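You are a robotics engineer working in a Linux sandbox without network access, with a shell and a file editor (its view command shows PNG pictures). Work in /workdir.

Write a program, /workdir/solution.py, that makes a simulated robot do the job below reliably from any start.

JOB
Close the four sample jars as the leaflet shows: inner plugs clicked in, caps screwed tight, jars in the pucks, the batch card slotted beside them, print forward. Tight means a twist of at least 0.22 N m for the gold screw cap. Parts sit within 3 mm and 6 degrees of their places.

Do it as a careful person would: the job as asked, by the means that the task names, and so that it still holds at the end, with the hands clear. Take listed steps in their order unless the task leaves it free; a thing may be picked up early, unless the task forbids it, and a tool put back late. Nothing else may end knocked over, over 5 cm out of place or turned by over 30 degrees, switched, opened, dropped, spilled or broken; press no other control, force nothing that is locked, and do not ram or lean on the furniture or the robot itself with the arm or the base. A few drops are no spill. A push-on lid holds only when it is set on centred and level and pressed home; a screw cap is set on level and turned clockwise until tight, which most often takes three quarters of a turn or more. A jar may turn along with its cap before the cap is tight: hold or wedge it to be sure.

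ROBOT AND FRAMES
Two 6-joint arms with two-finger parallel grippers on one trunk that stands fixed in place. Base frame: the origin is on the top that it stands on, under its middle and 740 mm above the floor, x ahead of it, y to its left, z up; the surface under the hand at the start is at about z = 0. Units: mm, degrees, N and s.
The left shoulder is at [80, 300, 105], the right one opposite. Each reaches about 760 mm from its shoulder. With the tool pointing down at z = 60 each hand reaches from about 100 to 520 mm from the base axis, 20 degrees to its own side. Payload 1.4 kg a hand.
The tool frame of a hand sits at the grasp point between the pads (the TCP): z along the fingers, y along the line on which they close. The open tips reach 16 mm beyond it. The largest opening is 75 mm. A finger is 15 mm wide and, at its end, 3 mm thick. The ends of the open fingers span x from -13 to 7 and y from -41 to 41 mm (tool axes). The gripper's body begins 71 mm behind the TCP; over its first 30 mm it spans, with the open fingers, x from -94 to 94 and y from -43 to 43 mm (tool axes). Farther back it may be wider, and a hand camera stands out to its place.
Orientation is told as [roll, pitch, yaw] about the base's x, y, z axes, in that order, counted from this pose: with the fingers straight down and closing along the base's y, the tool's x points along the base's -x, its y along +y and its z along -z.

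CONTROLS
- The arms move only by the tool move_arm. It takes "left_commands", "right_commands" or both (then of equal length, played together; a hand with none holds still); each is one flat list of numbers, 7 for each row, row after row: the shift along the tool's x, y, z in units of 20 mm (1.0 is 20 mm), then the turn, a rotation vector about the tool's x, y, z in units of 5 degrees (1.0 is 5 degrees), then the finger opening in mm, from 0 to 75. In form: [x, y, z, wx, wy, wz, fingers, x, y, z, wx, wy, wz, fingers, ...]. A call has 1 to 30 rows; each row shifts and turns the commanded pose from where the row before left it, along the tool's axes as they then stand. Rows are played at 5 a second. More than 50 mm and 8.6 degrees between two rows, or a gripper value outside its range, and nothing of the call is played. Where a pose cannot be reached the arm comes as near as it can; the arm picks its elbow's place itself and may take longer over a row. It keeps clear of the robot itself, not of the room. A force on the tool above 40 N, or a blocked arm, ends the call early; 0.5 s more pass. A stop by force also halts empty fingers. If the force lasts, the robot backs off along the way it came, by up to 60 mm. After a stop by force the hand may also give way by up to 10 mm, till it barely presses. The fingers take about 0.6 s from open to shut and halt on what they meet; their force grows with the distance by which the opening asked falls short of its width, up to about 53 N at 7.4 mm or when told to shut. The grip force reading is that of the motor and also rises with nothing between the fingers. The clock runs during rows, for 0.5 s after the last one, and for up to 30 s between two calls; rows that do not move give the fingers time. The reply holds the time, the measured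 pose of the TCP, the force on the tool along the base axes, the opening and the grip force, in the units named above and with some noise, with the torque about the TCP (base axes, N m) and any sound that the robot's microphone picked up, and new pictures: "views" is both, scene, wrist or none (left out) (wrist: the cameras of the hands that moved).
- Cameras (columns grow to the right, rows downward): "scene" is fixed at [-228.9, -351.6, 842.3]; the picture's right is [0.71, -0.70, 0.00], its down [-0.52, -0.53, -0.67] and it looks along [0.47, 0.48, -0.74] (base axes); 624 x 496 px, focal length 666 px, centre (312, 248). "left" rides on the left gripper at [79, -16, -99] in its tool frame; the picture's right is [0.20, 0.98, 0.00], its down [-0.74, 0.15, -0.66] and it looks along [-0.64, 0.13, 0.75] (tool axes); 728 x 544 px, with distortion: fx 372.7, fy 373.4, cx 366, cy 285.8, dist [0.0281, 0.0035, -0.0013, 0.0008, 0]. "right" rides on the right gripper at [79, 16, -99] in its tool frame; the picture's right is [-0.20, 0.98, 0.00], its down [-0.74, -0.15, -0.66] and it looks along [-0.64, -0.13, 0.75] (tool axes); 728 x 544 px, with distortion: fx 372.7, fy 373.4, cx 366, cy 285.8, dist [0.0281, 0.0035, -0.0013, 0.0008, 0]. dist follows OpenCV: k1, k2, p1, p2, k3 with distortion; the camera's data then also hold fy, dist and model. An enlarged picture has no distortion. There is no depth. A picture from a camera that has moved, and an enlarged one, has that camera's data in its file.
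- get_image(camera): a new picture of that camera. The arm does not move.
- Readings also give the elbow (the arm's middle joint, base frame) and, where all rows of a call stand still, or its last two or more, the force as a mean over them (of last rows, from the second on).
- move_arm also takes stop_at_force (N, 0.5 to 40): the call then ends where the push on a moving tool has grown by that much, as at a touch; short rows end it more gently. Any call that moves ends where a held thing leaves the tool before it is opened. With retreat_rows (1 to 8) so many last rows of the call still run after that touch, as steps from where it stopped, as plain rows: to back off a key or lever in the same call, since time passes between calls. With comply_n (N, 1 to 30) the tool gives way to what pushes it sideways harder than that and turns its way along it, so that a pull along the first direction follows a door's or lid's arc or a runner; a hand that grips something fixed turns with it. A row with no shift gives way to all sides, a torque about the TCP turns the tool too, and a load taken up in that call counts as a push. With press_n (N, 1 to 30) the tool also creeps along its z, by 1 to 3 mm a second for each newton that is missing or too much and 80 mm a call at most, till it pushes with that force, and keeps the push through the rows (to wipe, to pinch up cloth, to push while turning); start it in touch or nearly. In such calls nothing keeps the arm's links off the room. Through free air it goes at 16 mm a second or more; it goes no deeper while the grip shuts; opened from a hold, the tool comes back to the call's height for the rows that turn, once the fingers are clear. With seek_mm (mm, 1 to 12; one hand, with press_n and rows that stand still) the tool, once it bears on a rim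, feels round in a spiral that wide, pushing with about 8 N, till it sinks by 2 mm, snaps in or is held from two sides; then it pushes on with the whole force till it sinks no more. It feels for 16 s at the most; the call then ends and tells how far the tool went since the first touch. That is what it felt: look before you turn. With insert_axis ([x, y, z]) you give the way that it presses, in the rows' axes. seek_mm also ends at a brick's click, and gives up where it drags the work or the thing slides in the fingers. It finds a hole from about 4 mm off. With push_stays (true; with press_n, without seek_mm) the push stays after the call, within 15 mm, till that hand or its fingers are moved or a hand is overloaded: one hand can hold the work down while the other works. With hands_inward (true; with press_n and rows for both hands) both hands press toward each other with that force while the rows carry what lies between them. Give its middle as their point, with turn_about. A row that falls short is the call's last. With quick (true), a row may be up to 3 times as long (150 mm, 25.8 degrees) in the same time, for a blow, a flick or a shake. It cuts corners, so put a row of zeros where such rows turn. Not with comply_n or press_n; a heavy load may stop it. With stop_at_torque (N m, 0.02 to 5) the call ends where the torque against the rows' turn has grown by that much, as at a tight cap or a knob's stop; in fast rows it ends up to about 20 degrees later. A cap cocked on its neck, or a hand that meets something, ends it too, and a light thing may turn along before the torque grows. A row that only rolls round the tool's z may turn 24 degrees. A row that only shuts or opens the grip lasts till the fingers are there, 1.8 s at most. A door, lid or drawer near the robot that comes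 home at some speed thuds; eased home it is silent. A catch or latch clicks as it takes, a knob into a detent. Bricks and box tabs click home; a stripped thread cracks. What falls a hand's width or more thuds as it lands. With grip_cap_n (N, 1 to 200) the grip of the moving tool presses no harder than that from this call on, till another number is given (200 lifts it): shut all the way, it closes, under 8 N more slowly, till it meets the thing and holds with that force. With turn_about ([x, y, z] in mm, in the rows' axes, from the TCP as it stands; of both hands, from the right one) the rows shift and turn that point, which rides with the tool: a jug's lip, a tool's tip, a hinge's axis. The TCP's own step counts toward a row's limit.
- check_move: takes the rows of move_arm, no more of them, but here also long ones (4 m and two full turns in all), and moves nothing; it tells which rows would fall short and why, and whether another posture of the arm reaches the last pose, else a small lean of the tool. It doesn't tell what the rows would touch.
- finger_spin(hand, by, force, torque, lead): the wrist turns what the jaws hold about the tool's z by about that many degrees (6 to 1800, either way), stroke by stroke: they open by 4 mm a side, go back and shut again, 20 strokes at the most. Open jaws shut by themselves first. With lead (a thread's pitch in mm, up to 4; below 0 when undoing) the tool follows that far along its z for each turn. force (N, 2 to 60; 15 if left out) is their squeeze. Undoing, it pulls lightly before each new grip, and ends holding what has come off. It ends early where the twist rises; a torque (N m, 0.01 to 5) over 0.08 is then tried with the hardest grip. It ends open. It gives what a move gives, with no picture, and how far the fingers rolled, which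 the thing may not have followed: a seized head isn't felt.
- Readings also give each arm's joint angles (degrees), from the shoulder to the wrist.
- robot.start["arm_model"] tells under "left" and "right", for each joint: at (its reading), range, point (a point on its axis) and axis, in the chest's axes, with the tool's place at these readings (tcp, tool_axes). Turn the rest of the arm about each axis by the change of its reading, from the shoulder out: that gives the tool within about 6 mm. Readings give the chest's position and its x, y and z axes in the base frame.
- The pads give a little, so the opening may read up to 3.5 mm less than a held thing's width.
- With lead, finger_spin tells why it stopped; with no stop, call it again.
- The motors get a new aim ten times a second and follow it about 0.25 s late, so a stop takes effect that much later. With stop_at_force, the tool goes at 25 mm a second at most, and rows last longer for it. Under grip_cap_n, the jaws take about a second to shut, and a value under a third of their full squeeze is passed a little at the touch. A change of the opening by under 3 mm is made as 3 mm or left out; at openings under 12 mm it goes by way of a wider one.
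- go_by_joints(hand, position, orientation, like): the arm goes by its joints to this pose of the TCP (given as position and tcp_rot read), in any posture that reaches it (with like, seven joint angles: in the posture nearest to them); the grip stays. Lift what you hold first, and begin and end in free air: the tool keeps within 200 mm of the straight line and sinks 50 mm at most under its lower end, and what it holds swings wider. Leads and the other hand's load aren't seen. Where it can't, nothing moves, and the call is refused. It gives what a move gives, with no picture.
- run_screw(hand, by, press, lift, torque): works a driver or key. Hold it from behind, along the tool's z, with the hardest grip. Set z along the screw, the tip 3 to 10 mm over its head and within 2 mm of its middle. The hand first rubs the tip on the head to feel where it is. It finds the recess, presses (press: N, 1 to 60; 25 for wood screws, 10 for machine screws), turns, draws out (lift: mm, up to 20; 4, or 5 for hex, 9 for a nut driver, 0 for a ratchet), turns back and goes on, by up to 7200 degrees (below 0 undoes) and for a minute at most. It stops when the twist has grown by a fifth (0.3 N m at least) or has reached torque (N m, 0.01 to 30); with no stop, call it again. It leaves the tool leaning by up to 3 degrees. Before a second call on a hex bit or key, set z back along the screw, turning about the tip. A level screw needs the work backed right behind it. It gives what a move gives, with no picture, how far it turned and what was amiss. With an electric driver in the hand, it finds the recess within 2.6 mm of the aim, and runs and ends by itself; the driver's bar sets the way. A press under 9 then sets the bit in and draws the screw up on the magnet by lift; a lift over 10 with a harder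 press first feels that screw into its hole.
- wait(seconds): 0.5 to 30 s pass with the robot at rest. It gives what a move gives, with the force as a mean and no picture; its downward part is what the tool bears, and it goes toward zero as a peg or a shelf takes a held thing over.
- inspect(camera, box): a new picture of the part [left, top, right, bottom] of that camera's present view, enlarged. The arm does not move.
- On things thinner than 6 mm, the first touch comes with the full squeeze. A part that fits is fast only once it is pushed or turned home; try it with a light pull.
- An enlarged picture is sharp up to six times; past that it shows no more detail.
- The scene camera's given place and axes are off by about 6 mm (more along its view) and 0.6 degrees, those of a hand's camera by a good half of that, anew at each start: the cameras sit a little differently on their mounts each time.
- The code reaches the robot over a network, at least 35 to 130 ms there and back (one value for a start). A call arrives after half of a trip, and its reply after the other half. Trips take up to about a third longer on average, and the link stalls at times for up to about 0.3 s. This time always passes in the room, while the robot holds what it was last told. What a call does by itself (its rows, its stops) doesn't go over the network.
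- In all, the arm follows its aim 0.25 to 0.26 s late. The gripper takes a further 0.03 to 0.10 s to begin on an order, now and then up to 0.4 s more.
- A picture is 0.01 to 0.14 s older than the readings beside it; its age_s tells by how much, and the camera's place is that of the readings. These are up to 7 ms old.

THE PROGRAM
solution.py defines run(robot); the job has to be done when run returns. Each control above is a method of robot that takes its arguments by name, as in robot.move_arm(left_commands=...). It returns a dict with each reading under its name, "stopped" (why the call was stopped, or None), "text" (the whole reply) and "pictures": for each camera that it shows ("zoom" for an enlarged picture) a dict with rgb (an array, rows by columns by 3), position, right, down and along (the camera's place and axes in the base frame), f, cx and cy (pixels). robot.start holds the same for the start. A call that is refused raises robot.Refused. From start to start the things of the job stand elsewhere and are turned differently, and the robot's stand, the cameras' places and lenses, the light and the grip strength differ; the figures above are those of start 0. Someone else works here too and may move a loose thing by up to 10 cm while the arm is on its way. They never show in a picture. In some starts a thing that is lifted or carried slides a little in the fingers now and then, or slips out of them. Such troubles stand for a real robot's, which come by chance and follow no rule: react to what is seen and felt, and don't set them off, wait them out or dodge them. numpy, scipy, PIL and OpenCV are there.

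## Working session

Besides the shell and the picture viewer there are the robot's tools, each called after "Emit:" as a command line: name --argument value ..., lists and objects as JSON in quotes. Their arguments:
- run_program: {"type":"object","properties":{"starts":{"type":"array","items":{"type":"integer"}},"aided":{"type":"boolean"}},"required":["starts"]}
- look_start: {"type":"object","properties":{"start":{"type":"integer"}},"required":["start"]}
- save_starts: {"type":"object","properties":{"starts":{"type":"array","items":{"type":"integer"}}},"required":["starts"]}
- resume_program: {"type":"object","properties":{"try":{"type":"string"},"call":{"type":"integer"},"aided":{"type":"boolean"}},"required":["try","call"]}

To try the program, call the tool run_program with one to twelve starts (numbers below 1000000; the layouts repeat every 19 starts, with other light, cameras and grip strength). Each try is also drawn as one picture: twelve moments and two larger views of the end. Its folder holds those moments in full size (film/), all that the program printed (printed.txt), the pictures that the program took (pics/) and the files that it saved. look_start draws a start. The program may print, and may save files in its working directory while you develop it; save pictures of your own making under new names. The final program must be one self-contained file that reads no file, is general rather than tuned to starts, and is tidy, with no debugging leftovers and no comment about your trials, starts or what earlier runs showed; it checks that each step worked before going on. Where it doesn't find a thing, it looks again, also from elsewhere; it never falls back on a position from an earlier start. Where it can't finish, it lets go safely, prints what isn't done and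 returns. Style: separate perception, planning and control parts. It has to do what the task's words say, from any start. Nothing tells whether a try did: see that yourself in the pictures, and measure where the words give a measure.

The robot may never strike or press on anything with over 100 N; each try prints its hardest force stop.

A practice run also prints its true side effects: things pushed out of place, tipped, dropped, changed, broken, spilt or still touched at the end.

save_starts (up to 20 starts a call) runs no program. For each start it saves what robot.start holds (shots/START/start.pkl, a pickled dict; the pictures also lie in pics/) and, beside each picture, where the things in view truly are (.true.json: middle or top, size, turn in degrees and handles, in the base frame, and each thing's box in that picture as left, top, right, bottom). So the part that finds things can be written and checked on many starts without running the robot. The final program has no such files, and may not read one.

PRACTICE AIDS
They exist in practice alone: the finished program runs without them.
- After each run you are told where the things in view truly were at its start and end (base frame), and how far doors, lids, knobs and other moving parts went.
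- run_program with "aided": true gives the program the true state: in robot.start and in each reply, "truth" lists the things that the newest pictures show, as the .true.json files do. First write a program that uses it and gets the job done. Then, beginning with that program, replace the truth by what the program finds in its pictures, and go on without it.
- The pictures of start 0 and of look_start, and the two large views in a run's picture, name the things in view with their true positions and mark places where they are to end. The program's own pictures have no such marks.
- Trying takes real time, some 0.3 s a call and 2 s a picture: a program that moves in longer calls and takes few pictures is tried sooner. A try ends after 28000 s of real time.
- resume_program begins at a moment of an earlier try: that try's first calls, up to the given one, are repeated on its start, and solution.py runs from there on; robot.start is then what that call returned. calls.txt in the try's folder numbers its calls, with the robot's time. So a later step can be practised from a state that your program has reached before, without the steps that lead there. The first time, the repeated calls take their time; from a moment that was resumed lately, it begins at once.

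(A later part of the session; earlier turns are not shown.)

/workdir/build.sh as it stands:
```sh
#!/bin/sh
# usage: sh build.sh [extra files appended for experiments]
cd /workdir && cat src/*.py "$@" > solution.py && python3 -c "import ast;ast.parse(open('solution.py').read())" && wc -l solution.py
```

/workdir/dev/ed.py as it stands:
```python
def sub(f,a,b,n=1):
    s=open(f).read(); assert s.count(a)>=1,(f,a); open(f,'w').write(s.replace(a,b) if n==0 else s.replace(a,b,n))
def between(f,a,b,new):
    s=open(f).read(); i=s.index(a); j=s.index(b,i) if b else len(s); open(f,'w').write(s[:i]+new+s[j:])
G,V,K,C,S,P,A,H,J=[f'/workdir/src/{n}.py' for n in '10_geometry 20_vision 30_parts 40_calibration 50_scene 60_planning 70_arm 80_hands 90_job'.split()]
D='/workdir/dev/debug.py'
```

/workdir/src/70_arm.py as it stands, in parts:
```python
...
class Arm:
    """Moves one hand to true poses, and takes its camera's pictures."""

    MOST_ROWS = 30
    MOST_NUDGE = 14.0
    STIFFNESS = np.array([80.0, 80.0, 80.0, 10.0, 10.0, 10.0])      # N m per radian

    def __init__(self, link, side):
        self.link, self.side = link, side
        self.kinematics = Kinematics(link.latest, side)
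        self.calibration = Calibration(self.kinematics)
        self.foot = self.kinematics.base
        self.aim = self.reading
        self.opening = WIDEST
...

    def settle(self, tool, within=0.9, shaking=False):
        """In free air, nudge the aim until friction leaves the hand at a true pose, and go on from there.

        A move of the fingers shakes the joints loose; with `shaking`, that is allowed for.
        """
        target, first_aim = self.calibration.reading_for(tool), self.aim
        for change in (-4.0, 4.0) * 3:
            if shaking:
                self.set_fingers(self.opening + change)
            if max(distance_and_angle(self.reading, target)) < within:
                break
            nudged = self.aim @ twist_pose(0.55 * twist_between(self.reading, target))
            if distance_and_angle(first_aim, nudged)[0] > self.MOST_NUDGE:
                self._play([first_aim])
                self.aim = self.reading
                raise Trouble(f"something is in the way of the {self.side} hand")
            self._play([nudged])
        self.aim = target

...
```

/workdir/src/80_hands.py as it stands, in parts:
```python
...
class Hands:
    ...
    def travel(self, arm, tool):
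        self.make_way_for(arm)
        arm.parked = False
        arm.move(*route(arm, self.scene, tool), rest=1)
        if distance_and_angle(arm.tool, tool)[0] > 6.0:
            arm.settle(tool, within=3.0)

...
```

```bash
cd /workdir && cat src/50_scene.py && cat src/40_calibration.py
```

```text
# ------------------------------------------------------------ what is where

# What a fit cannot tell of a thing's pose. A loose thing may stand anywhere, but stands upright.
RACK_ERROR = (0.15, 0.15, 0.25, 0.1, 0.1, 0.05)
STANDING_ERROR = (1e3, 1e3, 0.6, 0.8, 0.8, 1e3)
CARD_ERROR = (1e3, 1e3, 0.8, 2.0, 1e3, 1e3)


def cylinders_around(kind, part):
    """Upright cylinders (x, y, radius, top) that hold a part."""
    if kind is CARD:
        return [(*apply(part, [0, y, 0])[:2], 5.0, part[2, 3] + CARD_HEIGHT) for y in range(-27, 28, 6)]
    points = apply(part, rim_points(kind))
    middle = points[:, :2].mean(0)
    return [(*middle, np.linalg.norm(points[:, :2] - middle, axis=1).max(), points[:, 2].max())]


def cylinders_under(kind, part):
    """The same for what a part is laid out on: the card's stand, a plug's pedestal and its corner of the board."""
    if kind is CARD:
        return [(*apply(part, [0, y, 0])[:2], 25.0, STAND_HEIGHT) for y in (-24, 0, 24)]
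    if part[2, 3] == PEDESTAL_HEIGHT:
        return [(*part[:2, 3], 19.0, PEDESTAL_HEIGHT), (*part[:2, 3], 47.0, BOARD_HEIGHT)]
    return []


class Scene:
    """The rack, what has been put into it, and the loose things around it."""

    def __init__(self):
        self.rack = None
        self.things = []
        self.seated = []        # (kind, index of its place in the rack)
        self.emptied = []       # cylinders around the stands that parts were taken from

    def of_kind(self, kind):
        return [thing for thing in self.things if thing.kind is kind]

    def unaccounted(self, kind):
        return kind.count - len(self.of_kind(kind)) - sum(each is kind for each, _ in self.seated)

    def seat(self, kind, index):
        """Where a part belongs; the card's print then faces the rack's front."""
        return self.rack @ pose((SLOT if kind is CARD else PUCKS[index]) + kind.seat * UP)

    def on_rack(self, point, border=0.0):
        x, y, _ = apply(inverse(self.rack), point)
        return abs(x) < RACK_HALF_WIDTH + border and RACK_ENDS[0] - border < y < RACK_ENDS[1] + border

    def obstacles(self, but=None):
        """Upright cylinders (x, y, radius, top) around everything, except what stands at one place."""
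        groups = [(thing.position, cylinders_around(thing.kind, thing.pose) + cylinders_under(thing.kind, thing.pose))
                  for thing in self.things]
        groups += [(self.seat(kind, index)[:3, 3], cylinders_around(kind, raised(self.seat(kind, index), 2.0)))
                   for kind, index in self.seated]
        groups += [(cylinder[:2], [cylinder]) for cylinder in self.emptied]
        if self.rack is not None:
            groups += [(centre, [(*centre[:2], 44.0, PUCK_TOP)]) for centre in apply(self.rack, PUCKS)]
            block = apply(self.rack, [SLOT + [0, y, 0] for y in range(-28, 29, 14)])
            groups.append((block[2], [(x, y, 10.0, SLOT_TOP) for x, y, _ in block]))
        kept = [cylinder for centre, group in groups if but is None or gap(centre, but) > 20.0 for cylinder in group]
        return np.array(kept).reshape(-1, 4)

    # ---- the rack as the landmark of both hands

    def acquire(self, view):
        """Search the whole picture for the rack; its first sighting fixes the world's frame."""
        fit = find_rack(view)
        if fit and self.rack is None:
            seen = view.pose @ fit.in_camera
            upright = turn_vector(levelled(seen, 0.0)[:3, :3] @ seen[:3, :3].T)
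            self.rack = levelled(turned_about(seen, view.tool[:3, 3], upright), 0.0)
        if fit:
            view.trust(fit, self.rack, RACK_ERROR)
        return fit is not None

    def locate(self, view, in_the_way=()):
        """Correct an arm's calibration by the part of the rack that its camera sees."""
        cylinders = [(*PUCKS[index][:2], CAP_RADIUS + 1, PUCK_FLOOR + 1, kind.seat + kind.height + 2)
                     for kind, index in self.seated if kind is not CARD]
        for thing in [*self.things, *in_the_way]:
            part = inverse(self.rack) @ thing.pose
            cylinders += [(x, y, radius + 2, part[2, 3] - 2, top + 2)
                          for x, y, radius, top in cylinders_around(thing.kind, part)]
        middle = apply(inverse(self.rack), view.tool[:3, 3])
        focus = min(PUCKS + [SLOT], key=lambda place: gap(place, middle)) + PUCK_TOP * UP
        fit = view.measure(lambda eye: rack_outline(eye, cylinders), self.rack, (0.5, 0.5, 0.5, 0.2, 0.2, 0.2), focus)
        if fit.good(0.6, 70) or fit.good(0.7, 35):
            view.trust(fit, self.rack, RACK_ERROR, focus)

    # ---- loose things

    def take_in(self, view):
        """Note the standing things that a picture shows."""
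        seen = [thing for kind in KINDS for thing in find_standing_parts(view, kind)]
        self.things = distinct(self.things + [thing for thing in seen if not self.on_rack(thing.position)])

    def strangers(self, view, kind):
        """Every reading of a picture as a part of a kind, except those in line with something known."""
        seen = [thing for thing in find_standing_parts(view, kind) if kind is CARD or not self.on_rack(thing.position)]
        seen += [] if kind is CARD else find_fallen_parts(view, kind)
        known = self.things + [Thing(kind, self.seat(*each), 1.0) for each in self.seated if each[0] is kind]
        middles, eye = np.reshape([thing.middle for thing in known], (-1, 3)), view.pose[:3, 3]
        return [thing for thing in seen if (distances_to_segment(middles, eye, 2 * thing.middle - eye) > 26.0).all()]

    def likeliest(self, views, first):
        """Of all readings of what lies about a first one, that which the pictures bear out best, if any."""
        kind, readings = first.kind, [first]
        for view in views:
            near = [thing for thing in self.strangers(view, kind) if gap(thing.middle, first.middle) < 45.0]
            readings += distinct(near, in_one_pose)[:3]
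        best, most = None, 36.0
        for reading in distinct(readings, in_one_pose):
            fits = [(view, fit) for view in views if (fit := self.measure_fallen(view, reading))]
            evidence = sum(fit.count - 0.65 * fit.shown for _, fit in fits)
            if evidence > most:
                view, fit = max(fits, key=lambda each: each[1].count)
                best, most = Thing(kind, as_standing(kind, view.pose @ fit.in_camera), reading.quality), evidence
        return best

    def add(self, thing):
        """Note a part that has turned up; it may have fallen into a place where it belongs."""
        for index in range(thing.kind.count):
            if (thing.kind, index) not in self.seated and self.lies_well(thing.pose, thing.kind, index):
                self.seated.append((thing.kind, index))
                return
        self.things.append(thing)

    @staticmethod
    def measure_fallen(view, thing):
        """The fit of a part that lies anyhow, if the picture shows it well."""
        fit = view.measure(thing.kind.full_outline, thing.pose, (2, 2, 2, 2, 2, 0.01))
        return fit if bears_out(view, thing.kind, fit, table_colour(view)) else None

    def confirm(self, view, thing, may_be_hidden=False):
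        """Measure a standing thing from close by; tells whether it is still about where it was."""
        kind, height = thing.kind, thing.position[2]
        in_front = [(*apply(inverse(thing.pose), [x, y, 0.0])[:2], radius, -height, top - height)
                    for x, y, radius, top in self.obstacles(but=thing.position) if top > height + kind.height + 10.0]
        slack = (3, 3, 0.3, 0.2, 1.5, 4) if kind is CARD else (3, 3, 0.3, 0.2, 0.2, 0.01)
        fit = view.measure(lambda eye: kind.outline(eye).clear_of(eye, in_front), thing.pose, slack)
        if not fit.good(kind.least_support - 0.1, 30) or abs((view.pose @ fit.in_camera)[2, 3] - height) > 6.0:
            return may_be_hidden and fit.shown < 50
        view.trust(fit, levelled(view.pose @ fit.in_camera, height), CARD_ERROR if kind is CARD else STANDING_ERROR)
        thing.pose = levelled(view.pose @ fit.in_camera, height)
        return True

    def measure_seated(self, view, kind, index):
        """The pose of the part that lies at or about a place in the rack, or None if none shows there."""
        yaw = 2.0 if kind is CARD else 0.01
        snug, loose = (view.measure(kind.outline, self.seat(kind, index), (*[shift] * 3, tilt, tilt, yaw))
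                       for shift, tilt in ((0.8, 1.0), (3.0, 6.0)))
        fit = loose if loose.count > 1.08 * snug.count else snug
        return view.pose @ fit.in_camera if fit.good(kind.least_support - 0.1, 30) else None

    def lies_well(self, part, kind, index):
        """Whether a measured part is level and down at its place, as far as a picture can tell."""
        seat, (aside, above, tilt) = self.seat(kind, index), kind.seen_within
        return gap(part[:3, 3], seat[:3, 3]) < aside and part[2, 3] < seat[2, 3] + above and tilt_of(part) < tilt

    def take_away(self, thing):
        self.things.remove(thing)
        self.emptied += cylinders_under(thing.kind, thing.pose)


# ---------------------------------------------- where a hand and its camera truly are

class Calibration:
    """Kalman filter for the difference between an arm's readings and its true pose.

    The state holds the joints' zero errors, their sag under the arm's weight, their
    play, and small twists of the arm's base and of the hand on the wrist.
    """

    ZERO, SAG, PLAY, BASE, HAND = slice(0, 6), slice(6, 9), slice(9, 15), slice(15, 21), slice(21, 27)
    PLAY_DEGREES = np.array([0.12, 0.08, 0.08, 0.15, 0.15, 0.15])

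    def __init__(self, kinematics):
        self.kinematics = kinematics
        self.state = np.zeros(27)
        self.state[self.SAG] = 0.35, 0.35, 0.15
        self.covariance = spread(0.5, 0.5, 0.6, 3, 2, 2.5, 0.3, 0.3, 0.3, *self.PLAY_DEGREES,
                                 25, 25, 2.5, 0.3, 0.3, 2.5, 0.6, 0.6, 0.6, 0.4, 0.4, 0.4)
        self.angles = kinematics.zero.copy()

    def _joint_errors(self, angles, state):
        tool, points, axes = self.kinematics.chain(angles)
        masses = ((points[3], 1.0), ((points[5] + tool[:3, 3]) / 2, 1.0))
        errors = state[self.ZERO] + state[self.PLAY]
        for joint in (1, 2, 3):
            moment = sum(np.cross(at - points[joint], -mass * UP) @ axes[joint] for at, mass in masses)
            errors[joint] += state[self.SAG][joint - 1] * moment / (700.0, 500.0, 150.0)[joint - 1]
        return errors

    def _base(self, state):
        base = pose(self.kinematics.base)
        return base @ twist_pose(state[self.BASE]) @ inverse(base)

    def true_pose(self, reading, state=None):
        state = self.state if state is None else state
        angles = self.kinematics.solve(reading)[0]
        tool = self.kinematics.chain(angles + self._joint_errors(angles, state))[0]
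        return self._base(state) @ tool @ twist_pose(state[self.HAND])

    def reading_for(self, tool):
        """The pose that the arm has to read for the hand to be truly at `tool`."""
        reading = tool
        for _ in range(3):
            reading = reading @ inverse(self.true_pose(reading)) @ tool
        return reading

    def posture_for(self, tool):
        """Roughly the joint angles that put the hand truly at `tool`, and their margin."""
        unbent = inverse(self._base(self.state)) @ tool @ twist_pose(-self.state[self.HAND])
        return self.kinematics.solve(unbent, self.state[self.ZERO])

    def _sensitivity(self, reading):
        here = self.true_pose(reading)
        return np.array([twist_between(here, self.true_pose(reading, self.state + 0.01 * unit)) / 0.01
                         for unit in np.eye(len(self.state))]).T

    def uncertainty(self, reading, place):
        """Covariance of where the hand's camera will see a place, as a twist in that place's axes."""
        sensitivity = twist_transfer(inverse(place) @ self.true_pose(reading)) @ self._sensitivity(reading)
        return sensitivity @ self.covariance @ sensitivity.T

    def moved_to(self, reading):
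        """A joint that has turned may lie anywhere in its play again."""
        angles = self.kinematics.solve(reading)[0]
        kept = np.ones(len(self.state))
        kept[self.PLAY] = np.exp(-np.abs(angles - self.angles) / 12.0 - 0.02)
        self.angles = angles
        self.state *= kept
        self.covariance *= np.outer(kept, kept)
        self.covariance[self.PLAY, self.PLAY] += np.diag((1 - kept[self.PLAY] ** 2) * self.PLAY_DEGREES ** 2)

    def learn(self, reading, place, in_tool, information, least_error):
        """Take in that a known place was seen at a pose in the tool's frame.

        `information` is that of the fit and `least_error` the covariance of what a fit
        cannot tell, both in the place's axes.
        """
        information = information - information @ np.linalg.solve(information + np.linalg.inv(least_error), information)
        transfer = twist_transfer(inverse(in_tool))
        information = transfer.T @ information @ transfer
        prior, weight = self.state.copy(), np.linalg.inv(self.covariance)
        for _ in range(3):
            sensitivity = self._sensitivity(reading)
            miss = twist_between(self.true_pose(reading), place @ inverse(in_tool))
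            self.covariance = np.linalg.inv(weight + sensitivity.T @ information @ sensitivity)
            pull = sensitivity.T @ information @ miss + weight @ (prior - self.state)
            self.state = self.state + self.covariance @ pull


class HandView(View):
    """A picture of a hand's camera, placed in the world by that arm's calibration."""

    def __init__(self, picture, calibration, reading, tool_in_camera, width):
        super().__init__(picture)
        self.calibration, self.reading, self.tool_in_camera = calibration, reading, tool_in_camera
        self.hidden = hand_mask(self, tool_in_camera, width)
        self._place_camera()

    def _place_camera(self):
        self.tool = self.calibration.true_pose(self.reading)
        self.pose = self.tool @ inverse(self.tool_in_camera)

    def in_tool(self, fit):
        return inverse(self.tool_in_camera) @ fit.in_camera

    def measure(self, outline_for, place, slack, focus=(0, 0, 0)):
        """Fit a thing that stands about `slack` (deviations of a twist) from a place."""
        deviations = np.sqrt(np.diag(self.calibration.uncertainty(self.reading, place @ pose(focus))))
        spans = np.clip(3 * np.hypot(deviations[:3], slack[:3]), 2.0, 24.0)
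        covariance = 4 * self.calibration.uncertainty(self.reading, place) + spread(*slack)
        fitter, guess = EdgeFitter(self, outline_for), inverse(self.pose) @ place
        yaws = slack[5] * np.array([0.0, -1.3, 1.3] if slack[5] > 1.0 else [0.0])
        firsts = [fitter.search(spun(guess, yaw), spans, spans.max() / 8) for yaw in yaws] + [guess]
        return max((fitter.refine(guess, covariance, first) for first in firsts), key=lambda fit: fit.count)

    def measure_held(self, outline_for, in_tool, slack):
        """Fit a thing that the fingers hold: at a pose in the tool's frame, or slid by about `slack`."""
        fitter, guess, spans = EdgeFitter(self, outline_for), self.tool_in_camera @ in_tool, 2.5 * np.array(slack[:3])
        unmoved = fitter.refine(guess, spread(*slack) / 9.0, reaches=(3.0, 2.0, 2.0, 1.5))
        slid = fitter.refine(guess, spread(*slack), fitter.search(guess, spans, spans.max() / 8))
        return slid if slid.count > 1.08 * unmoved.count else unmoved

    def trust(self, fit, place, least_error, focus=(0, 0, 0)):
        """Correct the arm's calibration, given that the fitted thing truly stands at a place."""
        focus = pose(focus)
        transfer = twist_transfer(focus)
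        self.calibration.learn(self.reading, place @ focus, self.in_tool(fit) @ focus,
                               transfer.T @ fit.information @ transfer, spread(*least_error))
        self._place_camera()
```

```bash
cd /workdir && python3 - <<'EOF'
import sys; sys.path.insert(0,'/workdir/dev')
from ed import *
sub(A,"    MOST_NUDGE = 14.0\n","")
sub(A,"def settle(self, tool, within=0.9, shaking=False):","def settle(self, tool, within=0.9, shaking=False, most_nudge=14.0):")
sub(A,"> self.MOST_NUDGE:","> most_nudge:")
sub(H,"arm.settle(tool, within=3.0)","arm.settle(tool, within=3.0, most_nudge=20.0)")
EOF
grep -n "NUDGE\|most_nudge" src/*.py dev/debug.py; sh build.sh dev/debug.py; awk 'length>120' src/*.py; cat dev/debug.py | head -80
```

```text
src/70_arm.py:152:    def settle(self, tool, within=0.9, shaking=False, most_nudge=14.0):
src/70_arm.py:164:            if distance_and_angle(first_aim, nudged)[0] > most_nudge:
src/80_hands.py:47:            arm.settle(tool, within=3.0, most_nudge=20.0)
2459 solution.py


# ---- dev only: tracing by wrapping
import pickle, time as _time, functools, traceback
np.set_printoptions(precision=1, suppress=True, linewidth=200)
_out = open("dev.txt", "w"); _L = [None]; _calls = [0]; _t0 = _time.time(); TRUTH = {}
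_print = print
def say(*a):
    _print(f"[{_L[0].latest['t']:.0f} #{_calls[0]}]" if _L[0] else "", *a, file=_out); _out.flush()
def print(*a):
    say("PRINT", *a)
    if "tight at" not in str(a[0]): _print(*a)
def extra(L):
    keep = [l for l in L["text"].splitlines() if not l.startswith(("t:", "left_", "right_", "chest", "truth", "left joints allow", "right joints allow", "stops so far", "picture"))]
    return " / ".join(keep)[:300]
LOG = []
_call = Link.call
def _logged(self, control, **a):
    _L[0] = self; r = _call(self, control, **a); _calls[0] += 1
    if r.get("truth"): TRUTH["t"] = r["truth"]
    if control == "move_arm" and extra(r): say("   *", extra(r))
    LOG.append((control, a, {k: v for k, v in r.items() if k != "pictures" and (k != "truth" or control == "get_image")})); return r
Link.call = _logged
def tr(kind, at, within=45):
    T = [t for t in TRUTH.get("t", []) if t["name"].endswith(kind.name) and gap(t["centre"], at) < within]
    return " ".join(f"T{[round(x) for x in t['centre'][:2]]}z{t['foot_top_z']}t{t['tilt']}y{t['yaw']:.0f}" for t in T)
_n = [0]; VIEWS = []
def wrap(cls, name, after=None, before=None):
    get = (lambda n: globals()[n]) if cls is None else (lambda n: getattr(cls, n))
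    f = get(name)
    @functools.wraps(f)
    def g(*a, **k):
        if before: before(*a, **k)
        r = f(*a, **k)
        if after: after(r, *a, **k)
        return r
    if cls is None: globals()[name] = g
    else: setattr(cls, name, g)
_last = {}
def _fit(r, view, outline_for, *a, **k):
    _last["dz"] = (view.pose @ r.in_camera)[2, 3] - a[0][2, 3]
    _last["fit"] = r; _last["outline"] = outline_for
wrap(HandView, "measure", _fit); wrap(HandView, "measure_held", _fit)
def overlay(view, tag):
    fit = _last["fit"]; im = cv2.resize(view.rgb, None, fx=1.5, fy=1.5, interpolation=cv2.INTER_CUBIC)
    o = _last["outline"](inverse(fit.in_camera)[:3, 3]); pix = view.pixels(apply(fit.in_camera, o.points))
    for u, v in (pix[view.shows(pix)] + .5) * 1.5 - .5:
        cv2.circle(im, (int(u * 16), int(v * 16)), 10, (255, 0, 0), -1, cv2.LINE_AA, 4)
    cv2.imwrite(f"o{_calls[0]:04d}_{tag}.jpg", im[..., ::-1])
def sup(): return f"{_last['fit'].support:.2f}/{_last['fit'].count}"
def _look(view, arm):
    _last["view"] = view
    VIEWS.append((_calls[0], arm.side, view.reading, arm.tool_in_camera, arm.width, arm.calibration.state.copy(), arm.calibration.covariance.copy(), None if arm.load is None else (arm.load.kind.name, arm.load.in_tool)))
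wrap(Arm, "look", _look)
def things(scene): return " ".join(f"{t.kind.name}({t.position[0]:.0f},{t.position[1]:.0f},{t.position[2]:.0f})" for t in sorted(scene.things, key=lambda t: t.kind.name))
wrap(Scene, "acquire", lambda r, s, v: say("acquire", r, None if s.rack is None else s.rack[:2, 3], v.calibration.state[:6]))
wrap(Scene, "locate", lambda r, *a, **k: _last.update(rack=("R" if _last["fit"].good(.6, 70) or _last["fit"].good(.7, 35) else "r") + sup()))
wrap(Scene, "take_in", lambda r, s, v: say(" take_in", _last.get("rack"), [s.unaccounted(k) for k in KINDS]))
wrap(Hands, "survey", lambda r, h: say("things", things(h.scene)))
wrap(Hands, "search", lambda r, h, kind, v: say("searched", kind.name, "missing", h.scene.unaccounted(kind), " ".join(f"{t.middle.round()}t{tilt_of(t.pose):.0f}" for t in h.scene.of_kind(kind)), [i for k, i in h.scene.seated if k is kind]))
wrap(Scene, "strangers", lambda r, s, v, kind: say(" strangers", [f"{t.middle.round()}t{tilt_of(t.pose):.0f}q{t.quality:.2f}{'S' * t.stands} {tr(kind, t.middle, 25)}" for t in r]))
wrap(Scene, "likeliest", lambda r, s, vs, t: say("  likeliest of", len(vs), "views for", t.middle, f"t{tilt_of(t.pose):.0f} ->", r and f"{r.middle} t{tilt_of(r.pose):.0f} {tr(r.kind, r.middle, 30)}"))
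wrap(Hands, "let_go", before=lambda h, arm: say("  let go", f"tilt {tilt_of(arm.held):.0f} low {lowest_point(arm.load.kind, arm.held):.1f} at {arm.held[:2, 3]} hand tilt {180 - tilt_of(arm.tool):.0f}", arm.value("force")) if not h.scene.on_rack(arm.held[:3, 3]) else 0)
wrap(Scene, "confirm", lambda r, s, v, t, *a: (say("  confirm", t.kind.name, r, sup(), _last["rack"], t.position, "moved", t.position - _last["was"], f"dz {_last['dz']:.1f}", tr(t.kind, t.position)), overlay(v, "confirm") if not r or t.kind is CARD else 0), before=lambda s, v, t, *a: _last.update(was=t.position.copy()))
wrap(Scene, "measure_seated", lambda r, s, v, k, i: (say("  seated", k.name, sup(), _last["rack"], None if r is None else twist_between(s.seat(k, i), r), tr(k, s.seat(k, i)[:3, 3])), overlay(v, "seated_" + k.name)))
def _held(r, view, outline, in_tool, slack):
    _last["held"] = f"{sup()} {twist_between(in_tool, view.in_tool(r))}"
    if r.support < 0.7 or slack[0] < 1: overlay(view, "held")
wrap(HandView, "measure_held", _held)
wrap(Hands, "watch_load", lambda r, h, arm: say("  held", _last["held"], _last["rack"], "w", arm.width, "at", apply(arm.held, [0, 0, arm.load.kind.height / 2]), f"t{tilt_of(arm.held):.0f}", tr(arm.load.kind, arm.held[:3, 3], 20)))
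def lean_of(g): return -math.degrees(math.atan2(-g[0, 2], -g[2, 2])) if abs(g[1, 2]) < 1e-3 else math.degrees(math.acos(-g[2, 2]))
def _plan(ok, h, r):
    say("PLAN" if ok else "REFUSED", f"{r.arm.side} {r.thing.kind.name} {r.thing.position} -> {None if r.place is None else r.place[:3, 3]} merit {r.merit:.1f} lean {lean_of(r.stance.grip):.0f} grip {r.stance.grip[:3, 3]} heading {wrapped(bearing(-r.stance.tool()[:3, 0]) - bearing(r.thing.position - r.arm.foot)):.0f}", "" if ok else LOG[-1][2]["text"][:200])
wrap(Hands, "can_pick", _plan)
wrap(Hands, "take", lambda r, h, arm, t, part: say("  tips at", round(min(apply(arm.tool, TIP_CORNERS)[:, 2]) - part[2, 3], 1)))
wrap(Hands, "shut_on", lambda r, h, arm, *a: say("  grip w", arm.width, arm.value("finger_force")))
wrap(Hands, "set_down_round", lambda r, h, arm, *a, **k: say("  down", twist_between(r.part, arm.tool @ arm.load.in_tool), arm.value("force")))
wrap(Hands, "insert_card", lambda r, j, arm, slot: say("  down", twist_between(slot, arm.tool @ arm.load.in_tool), arm.value("force")))
wrap(Job, "turn_cap", lambda r, j, arm, st, stroke, force, *a: say(f"  turn {stroke:.0f} F{np.linalg.norm(force):.0f}"))
wrap(Job, "feel_twist", lambda r, j, arm, st, angles, force, *a: say(f"  feel F{np.linalg.norm(force):.0f} twist {r:.2f}"))
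```

Emit:
run_program --starts '[210,211,203,123,59,49,212,213,214,215,216,217]' --aided true

```text
start 210: the program ran to its end; ended at 1007 s after 673 calls; force stops 0; side effects: none; picture: runs/055_start210/film.png
truly, at the start (base frame, mm): sample jar middle [338.0, 294.0, 21.0], turned -155.0 degrees; sample jar middle [239.0, 227.0, 21.0], turned 94.0 degrees; sample jar middle [326.0, 185.0, 21.0], turned -49.0 degrees; batch card middle [495.0, -6.0, 47.0], turned -113.0 degrees; white inner plug middle [205.0, 538.0, 24.0], turned -67.0 degrees; gold screw cap middle [137.0, 192.0, 11.0], turned -159.0 degrees; white inner plug middle [231.0, 478.0, 24.0], turned -67.0 degrees; gold screw cap middle [135.0, -6.0, 11.0], turned 26.0 degrees; white inner plug middle [266.0, 564.0, 24.0], turned -67.0 degrees; gold screw cap middle [237.0, 78.0, 11.0], turned -146.0 degrees; white inner plug middle [292.0, 503.0, 24.0], turned -67.0 degrees; gold screw cap middle [352.0, 27.0, 11.0], turned -136.0 degrees; leaflet middle [662.0, 338.0, 133.0], turned -96.0 degrees; plug board middle [248.0, 521.0, 10.0], turned -67.0 degrees; card stand middle [495.0, -6.0, 14.0], turned -113.0 degrees
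truly, at the end (base frame, mm): sample jar middle [420.0, 467.0, 51.0], turned 37.0 degrees; sample jar middle [419.0, 298.0, 51.0], turned 5.0 degrees; sample jar middle [421.0, 214.0, 51.0], turned -91.0 degrees; sample jar middle [419.0, 382.0, 51.0], turned -116.0 degrees; batch card middle [420.0, 128.0, 47.0], turned -90.0 degrees; gold screw cap middle [421.0, 214.0, 68.0], turned 169.0 degrees; gold screw cap middle [419.0, 382.0, 68.0], turned 73.0 degrees; gold screw cap middle [420.0, 467.0, 68.0], turned -98.0 degrees; gold screw cap middle [419.0, 298.0, 68.0], turned -136.0 degrees; plug board middle [248.0, 521.0, 10.0], turned -67.0 degrees
the jar of puck 1: a jar was no longer where it had been seen

start 211: the program ran to its end; ended at 1120 s after 741 calls; force stops 0; side effects: none; picture: runs/055_start211/film.png
truly, at the start (base frame, mm): sample jar middle [216.0, 106.0, 21.0], turned -51.0 degrees; sample jar middle [311.0, 50.0, 21.0], turned 144.0 degrees; sample jar middle [167.0, -12.0, 21.0], turned 117.0 degrees; sample jar middle [277.0, -41.0, 21.0], turned 13.0 degrees; batch card middle [516.0, -274.0, 47.0], turned -67.0 degrees; white inner plug middle [197.0, 266.0, 24.0], turned -90.0 degrees; gold screw cap middle [132.0, -141.0, 11.0], turned 79.0 degrees; white inner plug middle [197.0, 200.0, 24.0], turned -90.0 degrees; gold screw cap middle [165.0, -323.0, 11.0], turned -157.0 degrees; white inner plug middle [263.0, 266.0, 24.0], turned -90.0 degrees; gold screw cap middle [315.0, -196.0, 11.0], turned -86.0 degrees; white inner plug middle [263.0, 200.0, 24.0], turned -90.0 degrees; gold screw cap middle [214.0, -207.0, 11.0], turned -88.0 degrees; card stand middle [516.0, -274.0, 14.0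], turned -67.0 degrees; plug board middle [230.0, 233.0, 10.0], turned -90.0 degrees; leaflet middle [632.0, 48.0, 133.0], turned -81.0 degrees
truly, at the end (base frame, mm): sample jar middle [421.0, 166.0, 51.0], turned -148.0 degrees; sample jar middle [420.0, -86.0, 51.0], turned 150.0 degrees; sample jar middle [420.0, 83.0, 51.0], turned -39.0 degrees; sample jar middle [419.0, -2.0, 51.0], turned -112.0 degrees; batch card middle [420.0, -171.0, 47.0], turned -90.0 degrees; white inner plug middle [419.0, -2.0, 70.0], turned 69.0 degrees; gold screw cap middle [420.0, 83.0, 68.0], turned 59.0 degrees; gold screw cap middle [165.0, -323.0, 11.0], turned -157.0 degrees; white inner plug middle [504.0, 37.0, 4.0], turned -144.0 degrees; gold screw cap middle [421.0, 166.0, 68.0], turned -3.0 degrees; gold screw cap middle [419.0, -2.0, 68.0], turned -75.0 degrees; plug board middle [230.0, 233.0, 10.0], turned -90.0 degrees; card stand middle [516.0, -274.0, 14.0], turned -67.0 degrees
the plug of puck 2: the plug is not to be seen at its place
the plug of puck 4: something is in the way of the left hand
the plug of puck 4: something is in the way of the left hand
the plug of puck 4: the fingers shut to 0.3 mm, which is no plug
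the plug of puck 4: something is in the way of the left hand
the plug of puck 4: something is in the way of the left hand
the plug of puck 4: something is in the way of the left hand
the cap of puck 1: something is in the way of the left hand
Not done: the plug of puck 4 (something is in the way of the left hand)

start 203: the program ran to its end; ended at 1007 s after 674 calls; force stops 0; side effects: none; picture: runs/055_start203/film.png
truly, at the start (base frame, mm): sample jar middle [295.0, 91.0, 21.0], turned -120.0 degrees; sample jar middle [303.0, 207.0, 21.0], turned -102.0 degrees; sample jar middle [119.0, 110.0, 21.0], turned 134.0 degrees; sample jar middle [296.0, -7.0, 21.0], turned 9.0 degrees; batch card middle [450.0, -233.0, 47.0], turned -112.0 degrees; white inner plug middle [276.0, 398.0, 24.0], turned -107.0 degrees; gold screw cap middle [182.0, -62.0, 11.0], turned 31.0 degrees; white inner plug middle [257.0, 335.0, 24.0], turned -107.0 degrees; gold screw cap middle [126.0, -173.0, 11.0], turned -26.0 degrees; white inner plug middle [339.0, 379.0, 24.0], turned -107.0 degrees; gold screw cap middle [276.0, -86.0, 11.0], turned -88.0 degrees; white inner plug middle [320.0, 316.0, 24.0], turned -107.0 degrees; card stand middle [450.0, -233.0, 14.0], turned -112.0 degrees; plug board middle [298.0, 357.0, 10.0], turned -107.0 degrees; leaflet middle [649.0, 95.0, 133.0], turned -89.0 degrees
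truly, at the end (base frame, mm): sample jar middle [419.0, 267.0, 51.0], turned 172.0 degrees; sample jar middle [420.0, 98.0, 51.0], turned -18.0 degrees; sample jar middle [420.0, 14.0, 51.0], turned -140.0 degrees; batch card middle [421.0, -71.0, 47.0], turned -90.0 degrees; gold screw cap middle [419.0, 267.0, 68.0], turned 64.0 degrees; gold screw cap middle [420.0, 14.0, 68.0], turned -36.0 degrees; gold screw cap middle [420.0, 183.0, 68.0], turned -73.0 degrees; gold screw cap middle [420.0, 98.0, 68.0], turned -108.0 degrees; plug board middle [298.0, 357.0, 10.0], turned -107.0 degrees; card stand middle [450.0, -233.0, 14.0], turned -112.0 degrees
the cap of puck 1: a cap was no longer where it had been seen
the cap of puck 1: a cap was no longer where it had been seen

start 123: the program ran to its end; ended at 1007 s after 702 calls; force stops 0; side effects: none; picture: runs/055_start123/film.png
truly, at the start (base frame, mm): sample jar middle [220.0, 300.0, 21.0], turned -97.0 degrees; sample jar middle [327.0, 321.0, 21.0], turned 91.0 degrees; sample jar middle [125.0, 178.0, 21.0], turned 175.0 degrees; batch card middle [454.0, -53.0, 47.0], turned -55.0 degrees; white inner plug middle [263.0, 553.0, 24.0], turned -101.0 degrees; gold screw cap middle [174.0, 66.0, 11.0], turned -86.0 degrees; white inner plug middle [251.0, 489.0, 24.0], turned -101.0 degrees; gold screw cap middle [95.0, 42.0, 11.0], turned 0.0 degrees; white inner plug middle [328.0, 541.0, 24.0], turned -101.0 degrees; gold screw cap middle [301.0, 87.0, 11.0], turned -153.0 degrees; white inner plug middle [315.0, 476.0, 24.0], turned -101.0 degrees; gold screw cap middle [214.0, -87.0, 11.0], turned 60.0 degrees; leaflet middle [647.0, 343.0, 133.0], turned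 -74.0 degrees; plug board middle [289.0, 515.0, 10.0], turned -101.0 degrees; card stand middle [454.0, -53.0, 14.0], turned -55.0 degrees
truly, at the end (base frame, mm): sample jar middle [421.0, 248.0, 51.0], turned 32.0 degrees; sample jar middle [419.0, 164.0, 51.0], turned 11.0 degrees; batch card middle [421.0, 79.0, 47.0], turned -90.0 degrees; gold screw cap middle [419.0, 164.0, 68.0], turned 110.0 degrees; gold screw cap middle [421.0, 333.0, 68.0], turned -163.0 degrees; gold screw cap middle [421.0, 248.0, 68.0], turned 78.0 degrees; plug board middle [289.0, 515.0, 10.0], turned -101.0 degrees
the cap of puck 4: the cap did not go down into its place

start 59: the program ran to its end; ended at 1099 s after 665 calls; force stops 0; side effects: none; picture: runs/055_start59/film.png
truly, at the start (base frame, mm): sample jar middle [216.0, 106.0, 21.0], turned -51.0 degrees; sample jar middle [311.0, 50.0, 21.0], turned 144.0 degrees; sample jar middle [167.0, -12.0, 21.0], turned 117.0 degrees; sample jar middle [277.0, -41.0, 21.0], turned 13.0 degrees; batch card middle [516.0, -274.0, 47.0], turned -67.0 degrees; white inner plug middle [197.0, 266.0, 24.0], turned -90.0 degrees; gold screw cap middle [132.0, -141.0, 11.0], turned 79.0 degrees; white inner plug middle [197.0, 200.0, 24.0], turned -90.0 degrees; gold screw cap middle [165.0, -323.0, 11.0], turned -157.0 degrees; white inner plug middle [263.0, 266.0, 24.0], turned -90.0 degrees; gold screw cap middle [315.0, -196.0, 11.0], turned -86.0 degrees; white inner plug middle [263.0, 200.0, 24.0], turned -90.0 degrees; gold screw cap middle [214.0, -207.0, 11.0], turned -88.0 degrees; card stand middle [516.0, -274.0, 14.0], turned -67.0 degrees; plug board middle [230.0, 233.0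, 10.0], turned -90.0 degrees; leaflet middle [632.0, 48.0, 133.0], turned -81.0 degrees
truly, at the end (base frame, mm): sample jar middle [420.0, 165.0, 51.0], turned 156.0 degrees; sample jar middle [420.0, -86.0, 51.0], turned 4.0 degrees; sample jar middle [419.0, 83.0, 51.0], turned -22.0 degrees; sample jar middle [419.0, -3.0, 51.0], turned -116.0 degrees; batch card middle [420.0, -172.0, 47.0], turned -90.0 degrees; white inner plug middle [420.0, -86.0, 70.0], turned 70.0 degrees; gold screw cap middle [419.0, 83.0, 68.0], turned 72.0 degrees; white inner plug middle [419.0, -3.0, 70.0], turned 164.0 degrees; gold screw cap middle [420.0, -86.0, 68.0], turned -166.0 degrees; gold screw cap middle [420.0, 165.0, 68.0], turned -71.0 degrees; gold screw cap middle [419.0, -3.0, 68.0], turned -78.0 degrees; plug board middle [230.0, 233.0, 10.0], turned -90.0 degrees; card stand middle [516.0, -274.0, 14.0], turned -67.0 degrees

start 49: the program ran to its end; ended at 1016 s after 656 calls; force stops 0; side effects: none; picture: runs/055_start49/film.png
truly, at the start (base frame, mm): sample jar middle [216.0, 39.0, 21.0], turned -74.0 degrees; sample jar middle [326.0, 70.0, 21.0], turned 159.0 degrees; sample jar middle [209.0, -69.0, 21.0], turned -154.0 degrees; sample jar middle [307.0, -28.0, 21.0], turned 45.0 degrees; batch card middle [453.0, -309.0, 47.0], turned -126.0 degrees; white inner plug middle [268.0, 308.0, 24.0], turned -92.0 degrees; gold screw cap middle [251.0, -208.0, 11.0], turned 78.0 degrees; white inner plug middle [266.0, 242.0, 24.0], turned -92.0 degrees; gold screw cap middle [249.0, -378.0, 11.0], turned -13.0 degrees; white inner plug middle [334.0, 306.0, 24.0], turned -92.0 degrees; gold screw cap middle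 [313.0, -110.0, 11.0], turned -93.0 degrees; white inner plug middle [332.0, 240.0, 24.0], turned -92.0 degrees; gold screw cap middle [348.0, -290.0, 11.0], turned 20.0 degrees; card stand middle [453.0, -309.0, 14.0], turned -126.0 degrees; plug board middle [300.0, 274.0, 10.0], turned -92.0 degrees; leaflet middle [668.0, -60.0, 133.0], turned -88.0 degrees
truly, at the end (base frame, mm): sample jar middle [420.0, -86.0, 51.0], turned 49.0 degrees; sample jar middle [420.0, 82.0, 51.0], turned 81.0 degrees; sample jar middle [420.0, -1.0, 51.0], turned -80.0 degrees; batch card middle [420.0, -172.0, 47.0], turned -90.0 degrees; gold screw cap middle [420.0, -1.0, 68.0], turned 82.0 degrees; gold screw cap middle [420.0, -86.0, 68.0], turned 41.0 degrees; white inner plug middle [420.0, -86.0, 70.0], turned 67.0 degrees; gold screw cap middle [420.0, 82.0, 68.0], turned 38.0 degrees; plug board middle [300.0, 274.0, 10.0], turned -92.0 degrees; card stand middle [453.0, -309.0, 14.0], turned -126.0 degrees

start 212: the program ran to its end; ended at 1040 s after 647 calls; force stops 0; side effects: none; picture: runs/055_start212/film.png
truly, at the start (base frame, mm): sample jar middle [204.0, 78.0, 21.0], turned -122.0 degrees; sample jar middle [178.0, -29.0, 21.0], turned 123.0 degrees; sample jar middle [273.0, -57.0, 21.0], turned -34.0 degrees; batch card middle [426.0, -315.0, 47.0], turned -83.0 degrees; white inner plug middle [271.0, 302.0, 24.0], turned -121.0 degrees; gold screw cap middle [229.0, -149.0, 11.0], turned 49.0 degrees; white inner plug middle [237.0, 246.0, 24.0], turned -121.0 degrees; gold screw cap middle [161.0, -254.0, 11.0], turned -75.0 degrees; white inner plug middle [327.0, 268.0, 24.0], turned -121.0 degrees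; gold screw cap middle [319.0, -149.0, 11.0], turned -81.0 degrees; white inner plug middle [293.0, 212.0, 24.0], turned -121.0 degrees; gold screw cap middle [294.0, -266.0, 11.0], turned -129.0 degrees; card stand middle [426.0, -315.0, 14.0], turned -83.0 degrees; plug board middle [282.0, 257.0, 10.0], turned -121.0 degrees; leaflet middle [640.0, -58.0, 133.0], turned -105.0 degrees; red tote middle [700.0, 520.0, 45.0], turned -86.0 degrees
truly, at the end (base frame, mm): sample jar middle [419.0, -86.0, 51.0], turned 87.0 degrees; sample jar middle [420.0, 167.0, 51.0], turned 144.0 degrees; sample jar middle [421.0, 82.0, 51.0], turned 7.0 degrees; sample jar middle [420.0, -2.0, 51.0], turned -179.0 degrees; batch card middle [420.0, -171.0, 47.0], turned -90.0 degrees; gold screw cap middle [420.0, 167.0, 68.0], turned 41.0 degrees; white inner plug middle [419.0, -86.0, 70.0], turned 31.0 degrees; gold screw cap middle [419.0, -86.0, 68.0], turned -111.0 degrees; gold screw cap middle [421.0, 82.0, 68.0], turned -86.0 degrees; white inner plug middle [420.0, -2.0, 70.0], turned 69.0 degrees; gold screw cap middle [420.0, -2.0, 68.0], turned -127.0 degrees; plug board middle [282.0, 257.0, 10.0], turned -121.0 degrees; card stand middle [426.0, -315.0, 14.0], turned -83.0 degrees
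the jar of puck 1: a jar was no longer where it had been seen

start 213: the program ran to its end; ended at 1353 s after 814 calls; force stops 0; side effects: none; picture: runs/055_start213/film.png
truly, at the start (base frame, mm): sample jar middle [255.0, -38.0, 21.0], turned -21.0 degrees; sample jar middle [337.0, 15.0, 21.0], turned 82.0 degrees; sample jar middle [219.0, 68.0, 21.0], turned 94.0 degrees; sample jar middle [342.0, -109.0, 21.0], turned -12.0 degrees; batch card middle [475.0, -299.0, 47.0], turned -67.0 degrees; white inner plug middle [231.0, 263.0, 24.0], turned -97.0 degrees; gold screw cap middle [181.0, -172.0, 11.0], turned 94.0 degrees; white inner plug middle [222.0, 198.0, 24.0], turned -97.0 degrees; gold screw cap middle [197.0, -296.0, 11.0], turned -152.0 degrees; white inner plug middle [296.0, 255.0, 24.0], turned -97.0 degrees; gold screw cap middle [296.0, -205.0, 11.0], turned -89.0 degrees; gold screw cap middle [372.0, -314.0, 11.0], turned -20.0 degrees; card stand middle [475.0, -299.0, 14.0], turned -67.0 degrees; plug board middle [259.0, 226.0, 10.0], turned -97.0 degrees; leaflet middle [625.0, 128.0, 133.0], turned -72.0 degrees; red tote middle [700.0, 520.0, 45.0], turned -86.0 degrees
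truly, at the end (base frame, mm): sample jar middle [420.0, 82.0, 51.0], turned -169.0 degrees; sample jar middle [420.0, -86.0, 51.0], turned -22.0 degrees; sample jar middle [420.0, 167.0, 51.0], turned -51.0 degrees; sample jar middle [420.0, -3.0, 51.0], turned -111.0 degrees; batch card middle [419.0, -171.0, 47.0], turned -90.0 degrees; white inner plug middle [420.0, -86.0, 70.0], turned 49.0 degrees; gold screw cap middle [420.0, -3.0, 68.0], turned 85.0 degrees; white inner plug middle [420.0, -3.0, 70.0], turned 74.0 degrees; gold screw cap middle [420.0, -86.0, 68.0], turned 177.0 degrees; gold screw cap middle [420.0, 167.0, 68.0], turned -72.0 degrees; gold screw cap middle [420.0, 82.0, 68.0], turned 3.0 degrees; plug board middle [259.0, 226.0, 10.0], turned -97.0 degrees; card stand middle [475.0, -299.0, 14.0], turned -67.0 degrees
the jar of puck 3: the right arm lost the jar
the jar of puck 3: the fingers shut to 0.0 mm, which is no jar

start 214: the program ran to its end; ended at 958 s after 628 calls; force stops 0; side effects: none; picture: runs/055_start214/film.png
truly, at the start (base frame, mm): sample jar middle [201.0, 360.0, 21.0], turned -113.0 degrees; sample jar middle [342.0, 305.0, 21.0], turned 46.0 degrees; sample jar middle [224.0, 206.0, 21.0], turned -101.0 degrees; sample jar middle [301.0, 146.0, 21.0], turned 1.0 degrees; batch card middle [500.0, -28.0, 47.0], turned -115.0 degrees; white inner plug middle [224.0, 517.0, 24.0], turned -82.0 degrees; gold screw cap middle [216.0, 55.0, 11.0], turned 166.0 degrees; white inner plug middle [234.0, 452.0, 24.0], turned -82.0 degrees; gold screw cap middle [222.0, -83.0, 11.0], turned -132.0 degrees; white inner plug middle [290.0, 526.0, 24.0], turned -82.0 degrees; gold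 screw cap middle [330.0, 38.0, 11.0], turned -89.0 degrees; white inner plug middle [299.0, 461.0, 24.0], turned -82.0 degrees; gold screw cap middle [314.0, -104.0, 11.0], turned 172.0 degrees; leaflet middle [659.0, 280.0, 133.0], turned -110.0 degrees; plug board middle [262.0, 489.0, 10.0], turned -82.0 degrees; card stand middle [500.0, -28.0, 14.0], turned -115.0 degrees
truly, at the end (base frame, mm): sample jar middle [420.0, 248.0, 51.0], turned -26.0 degrees; sample jar middle [421.0, 164.0, 51.0], turned -151.0 degrees; sample jar middle [420.0, 332.0, 51.0], turned 174.0 degrees; sample jar middle [420.0, 417.0, 51.0], turned -67.0 degrees; batch card middle [420.0, 79.0, 47.0], turned -90.0 degrees; gold screw cap middle [420.0, 417.0, 68.0], turned -148.0 degrees; gold screw cap middle [420.0, 248.0, 68.0], turned -123.0 degrees; gold screw cap middle [420.0, 332.0, 68.0], turned -97.0 degrees; gold screw cap middle [421.0, 164.0, 68.0], turned 167.0 degrees; plug board middle [262.0, 489.0, 10.0], turned -82.0 degrees

start 215: the program ran to its end; ended at 889 s after 625 calls; force stops 0; side effects: none; picture: runs/055_start215/film.png
truly, at the start (base frame, mm): sample jar middle [197.0, 430.0, 21.0], turned -33.0 degrees; sample jar middle [347.0, 325.0, 21.0], turned 60.0 degrees; sample jar middle [167.0, 280.0, 21.0], turned -165.0 degrees; sample jar middle [302.0, 211.0, 21.0], turned -10.0 degrees; batch card middle [429.0, -45.0, 47.0], turned -80.0 degrees; white inner plug middle [297.0, 617.0, 24.0], turned -110.0 degrees; white inner plug middle [275.0, 554.0, 24.0], turned -110.0 degrees; white inner plug middle [360.0, 594.0, 24.0], turned -110.0 degrees; gold screw cap middle [229.0, 133.0, 11.0], turned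 -86.0 degrees; white inner plug middle [337.0, 532.0, 24.0], turned -110.0 degrees; gold screw cap middle [312.0, 20.0, 11.0], turned -120.0 degrees; leaflet middle [640.0, 380.0, 133.0], turned -96.0 degrees; card stand middle [429.0, -45.0, 14.0], turned -80.0 degrees; plug board middle [316.0, 575.0, 10.0], turned -110.0 degrees
truly, at the end (base frame, mm): sample jar middle [420.0, 383.0, 51.0], turned 178.0 degrees; sample jar middle [420.0, 299.0, 51.0], turned -47.0 degrees; sample jar middle [420.0, 214.0, 51.0], turned -64.0 degrees; sample jar middle [420.0, 466.0, 51.0], turned -85.0 degrees; batch card middle [420.0, 129.0, 47.0], turned -90.0 degrees; gold screw cap middle [420.0, 214.0, 68.0], turned 22.0 degrees; gold screw cap middle [420.0, 383.0, 68.0], turned -37.0 degrees; gold screw cap middle [420.0, 466.0, 68.0], turned -47.0 degrees; gold screw cap middle [420.0, 299.0, 68.0], turned -115.0 degrees; plug board middle [316.0, 575.0, 10.0], turned -110.0 degrees

start 216: the program ran to its end; ended at 902 s after 581 calls; force stops 0; side effects: none; picture: runs/055_start216/film.png
truly, at the start (base frame, mm): sample jar middle [259.0, 249.0, 21.0], turned -90.0 degrees; sample jar middle [338.0, 312.0, 21.0], turned -58.0 degrees; sample jar middle [207.0, 338.0, 21.0], turned 15.0 degrees; sample jar middle [333.0, 142.0, 21.0], turned -53.0 degrees; batch card middle [437.0, -64.0, 47.0], turned -100.0 degrees; gold screw cap middle [106.0, 86.0, 11.0], turned -99.0 degrees; white inner plug middle [252.0, 464.0, 24.0], turned -88.0 degrees; gold screw cap middle [203.0, 49.0, 11.0], turned -43.0 degrees; white inner plug middle [315.0, 532.0, 24.0], turned -88.0 degrees; gold screw cap middle [310.0, 51.0, 11.0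], turned -90.0 degrees; white inner plug middle [317.0, 466.0, 24.0], turned -88.0 degrees; gold screw cap middle [266.0, -69.0, 11.0], turned 102.0 degrees; plug board middle [283.0, 498.0, 10.0], turned -88.0 degrees; card stand middle [437.0, -64.0, 14.0], turned -100.0 degrees; leaflet middle [661.0, 231.0, 133.0], turned -84.0 degrees
truly, at the end (base frame, mm): sample jar middle [420.0, 332.0, 51.0], turned 82.0 degrees; sample jar middle [420.0, 417.0, 51.0], turned -161.0 degrees; sample jar middle [419.0, 165.0, 51.0], turned 132.0 degrees; sample jar middle [421.0, 248.0, 51.0], turned 121.0 degrees; batch card middle [420.0, 79.0, 47.0], turned -90.0 degrees; gold screw cap middle [420.0, 332.0, 68.0], turned -88.0 degrees; gold screw cap middle [420.0, 417.0, 68.0], turned 7.0 degrees; gold screw cap middle [421.0, 248.0, 68.0], turned -96.0 degrees; gold screw cap middle [419.0, 165.0, 68.0], turned 115.0 degrees; plug board middle [283.0, 498.0, 10.0], turned -88.0 degrees

start 217: the program ran to its end; ended at 1061 s after 667 calls; force stops 0; side effects: none; picture: runs/055_start217/film.png
truly, at the start (base frame, mm): sample jar middle [121.0, 81.0, 21.0], turned -60.0 degrees; sample jar middle [240.0, 110.0, 21.0], turned -93.0 degrees; sample jar middle [112.0, -8.0, 21.0], turned -103.0 degrees; sample jar middle [226.0, -71.0, 21.0], turned 3.0 degrees; batch card middle [384.0, -273.0, 47.0], turned -69.0 degrees; white inner plug middle [200.0, 343.0, 24.0], turned -103.0 degrees; gold screw cap middle [75.0, -136.0, 11.0], turned -92.0 degrees; white inner plug middle [185.0, 279.0, 24.0], turned -103.0 degrees; gold screw cap middle [151.0, -327.0, 11.0], turned 88.0 degrees; white inner plug middle [264.0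, 329.0, 24.0], turned -103.0 degrees; gold screw cap middle [228.0, -165.0, 11.0], turned -88.0 degrees; white inner plug middle [250.0, 264.0, 24.0], turned -103.0 degrees; gold screw cap middle [237.0, -312.0, 11.0], turned 169.0 degrees; card stand middle [384.0, -273.0, 14.0], turned -69.0 degrees; plug board middle [225.0, 304.0, 10.0], turned -103.0 degrees; leaflet middle [570.0, 114.0, 133.0], turned -82.0 degrees
truly, at the end (base frame, mm): sample jar middle [371.0, 216.0, 51.0], turned -180.0 degrees; sample jar middle [371.0, 132.0, 51.0], turned 108.0 degrees; sample jar middle [370.0, -35.0, 51.0], turned 122.0 degrees; sample jar middle [370.0, 48.0, 51.0], turned -134.0 degrees; gold screw cap middle [371.0, 132.0, 68.0], turned -131.0 degrees; white inner plug middle [370.0, -35.0, 70.0], turned 23.0 degrees; gold screw cap middle [371.0, 216.0, 68.0], turned -63.0 degrees; gold screw cap middle [370.0, 48.0, 68.0], turned -136.0 degrees; plug board middle [225.0, 304.0, 10.0], turned -103.0 degrees; card stand middle [384.0, -273.0, 14.0], turned -69.0 degrees
```

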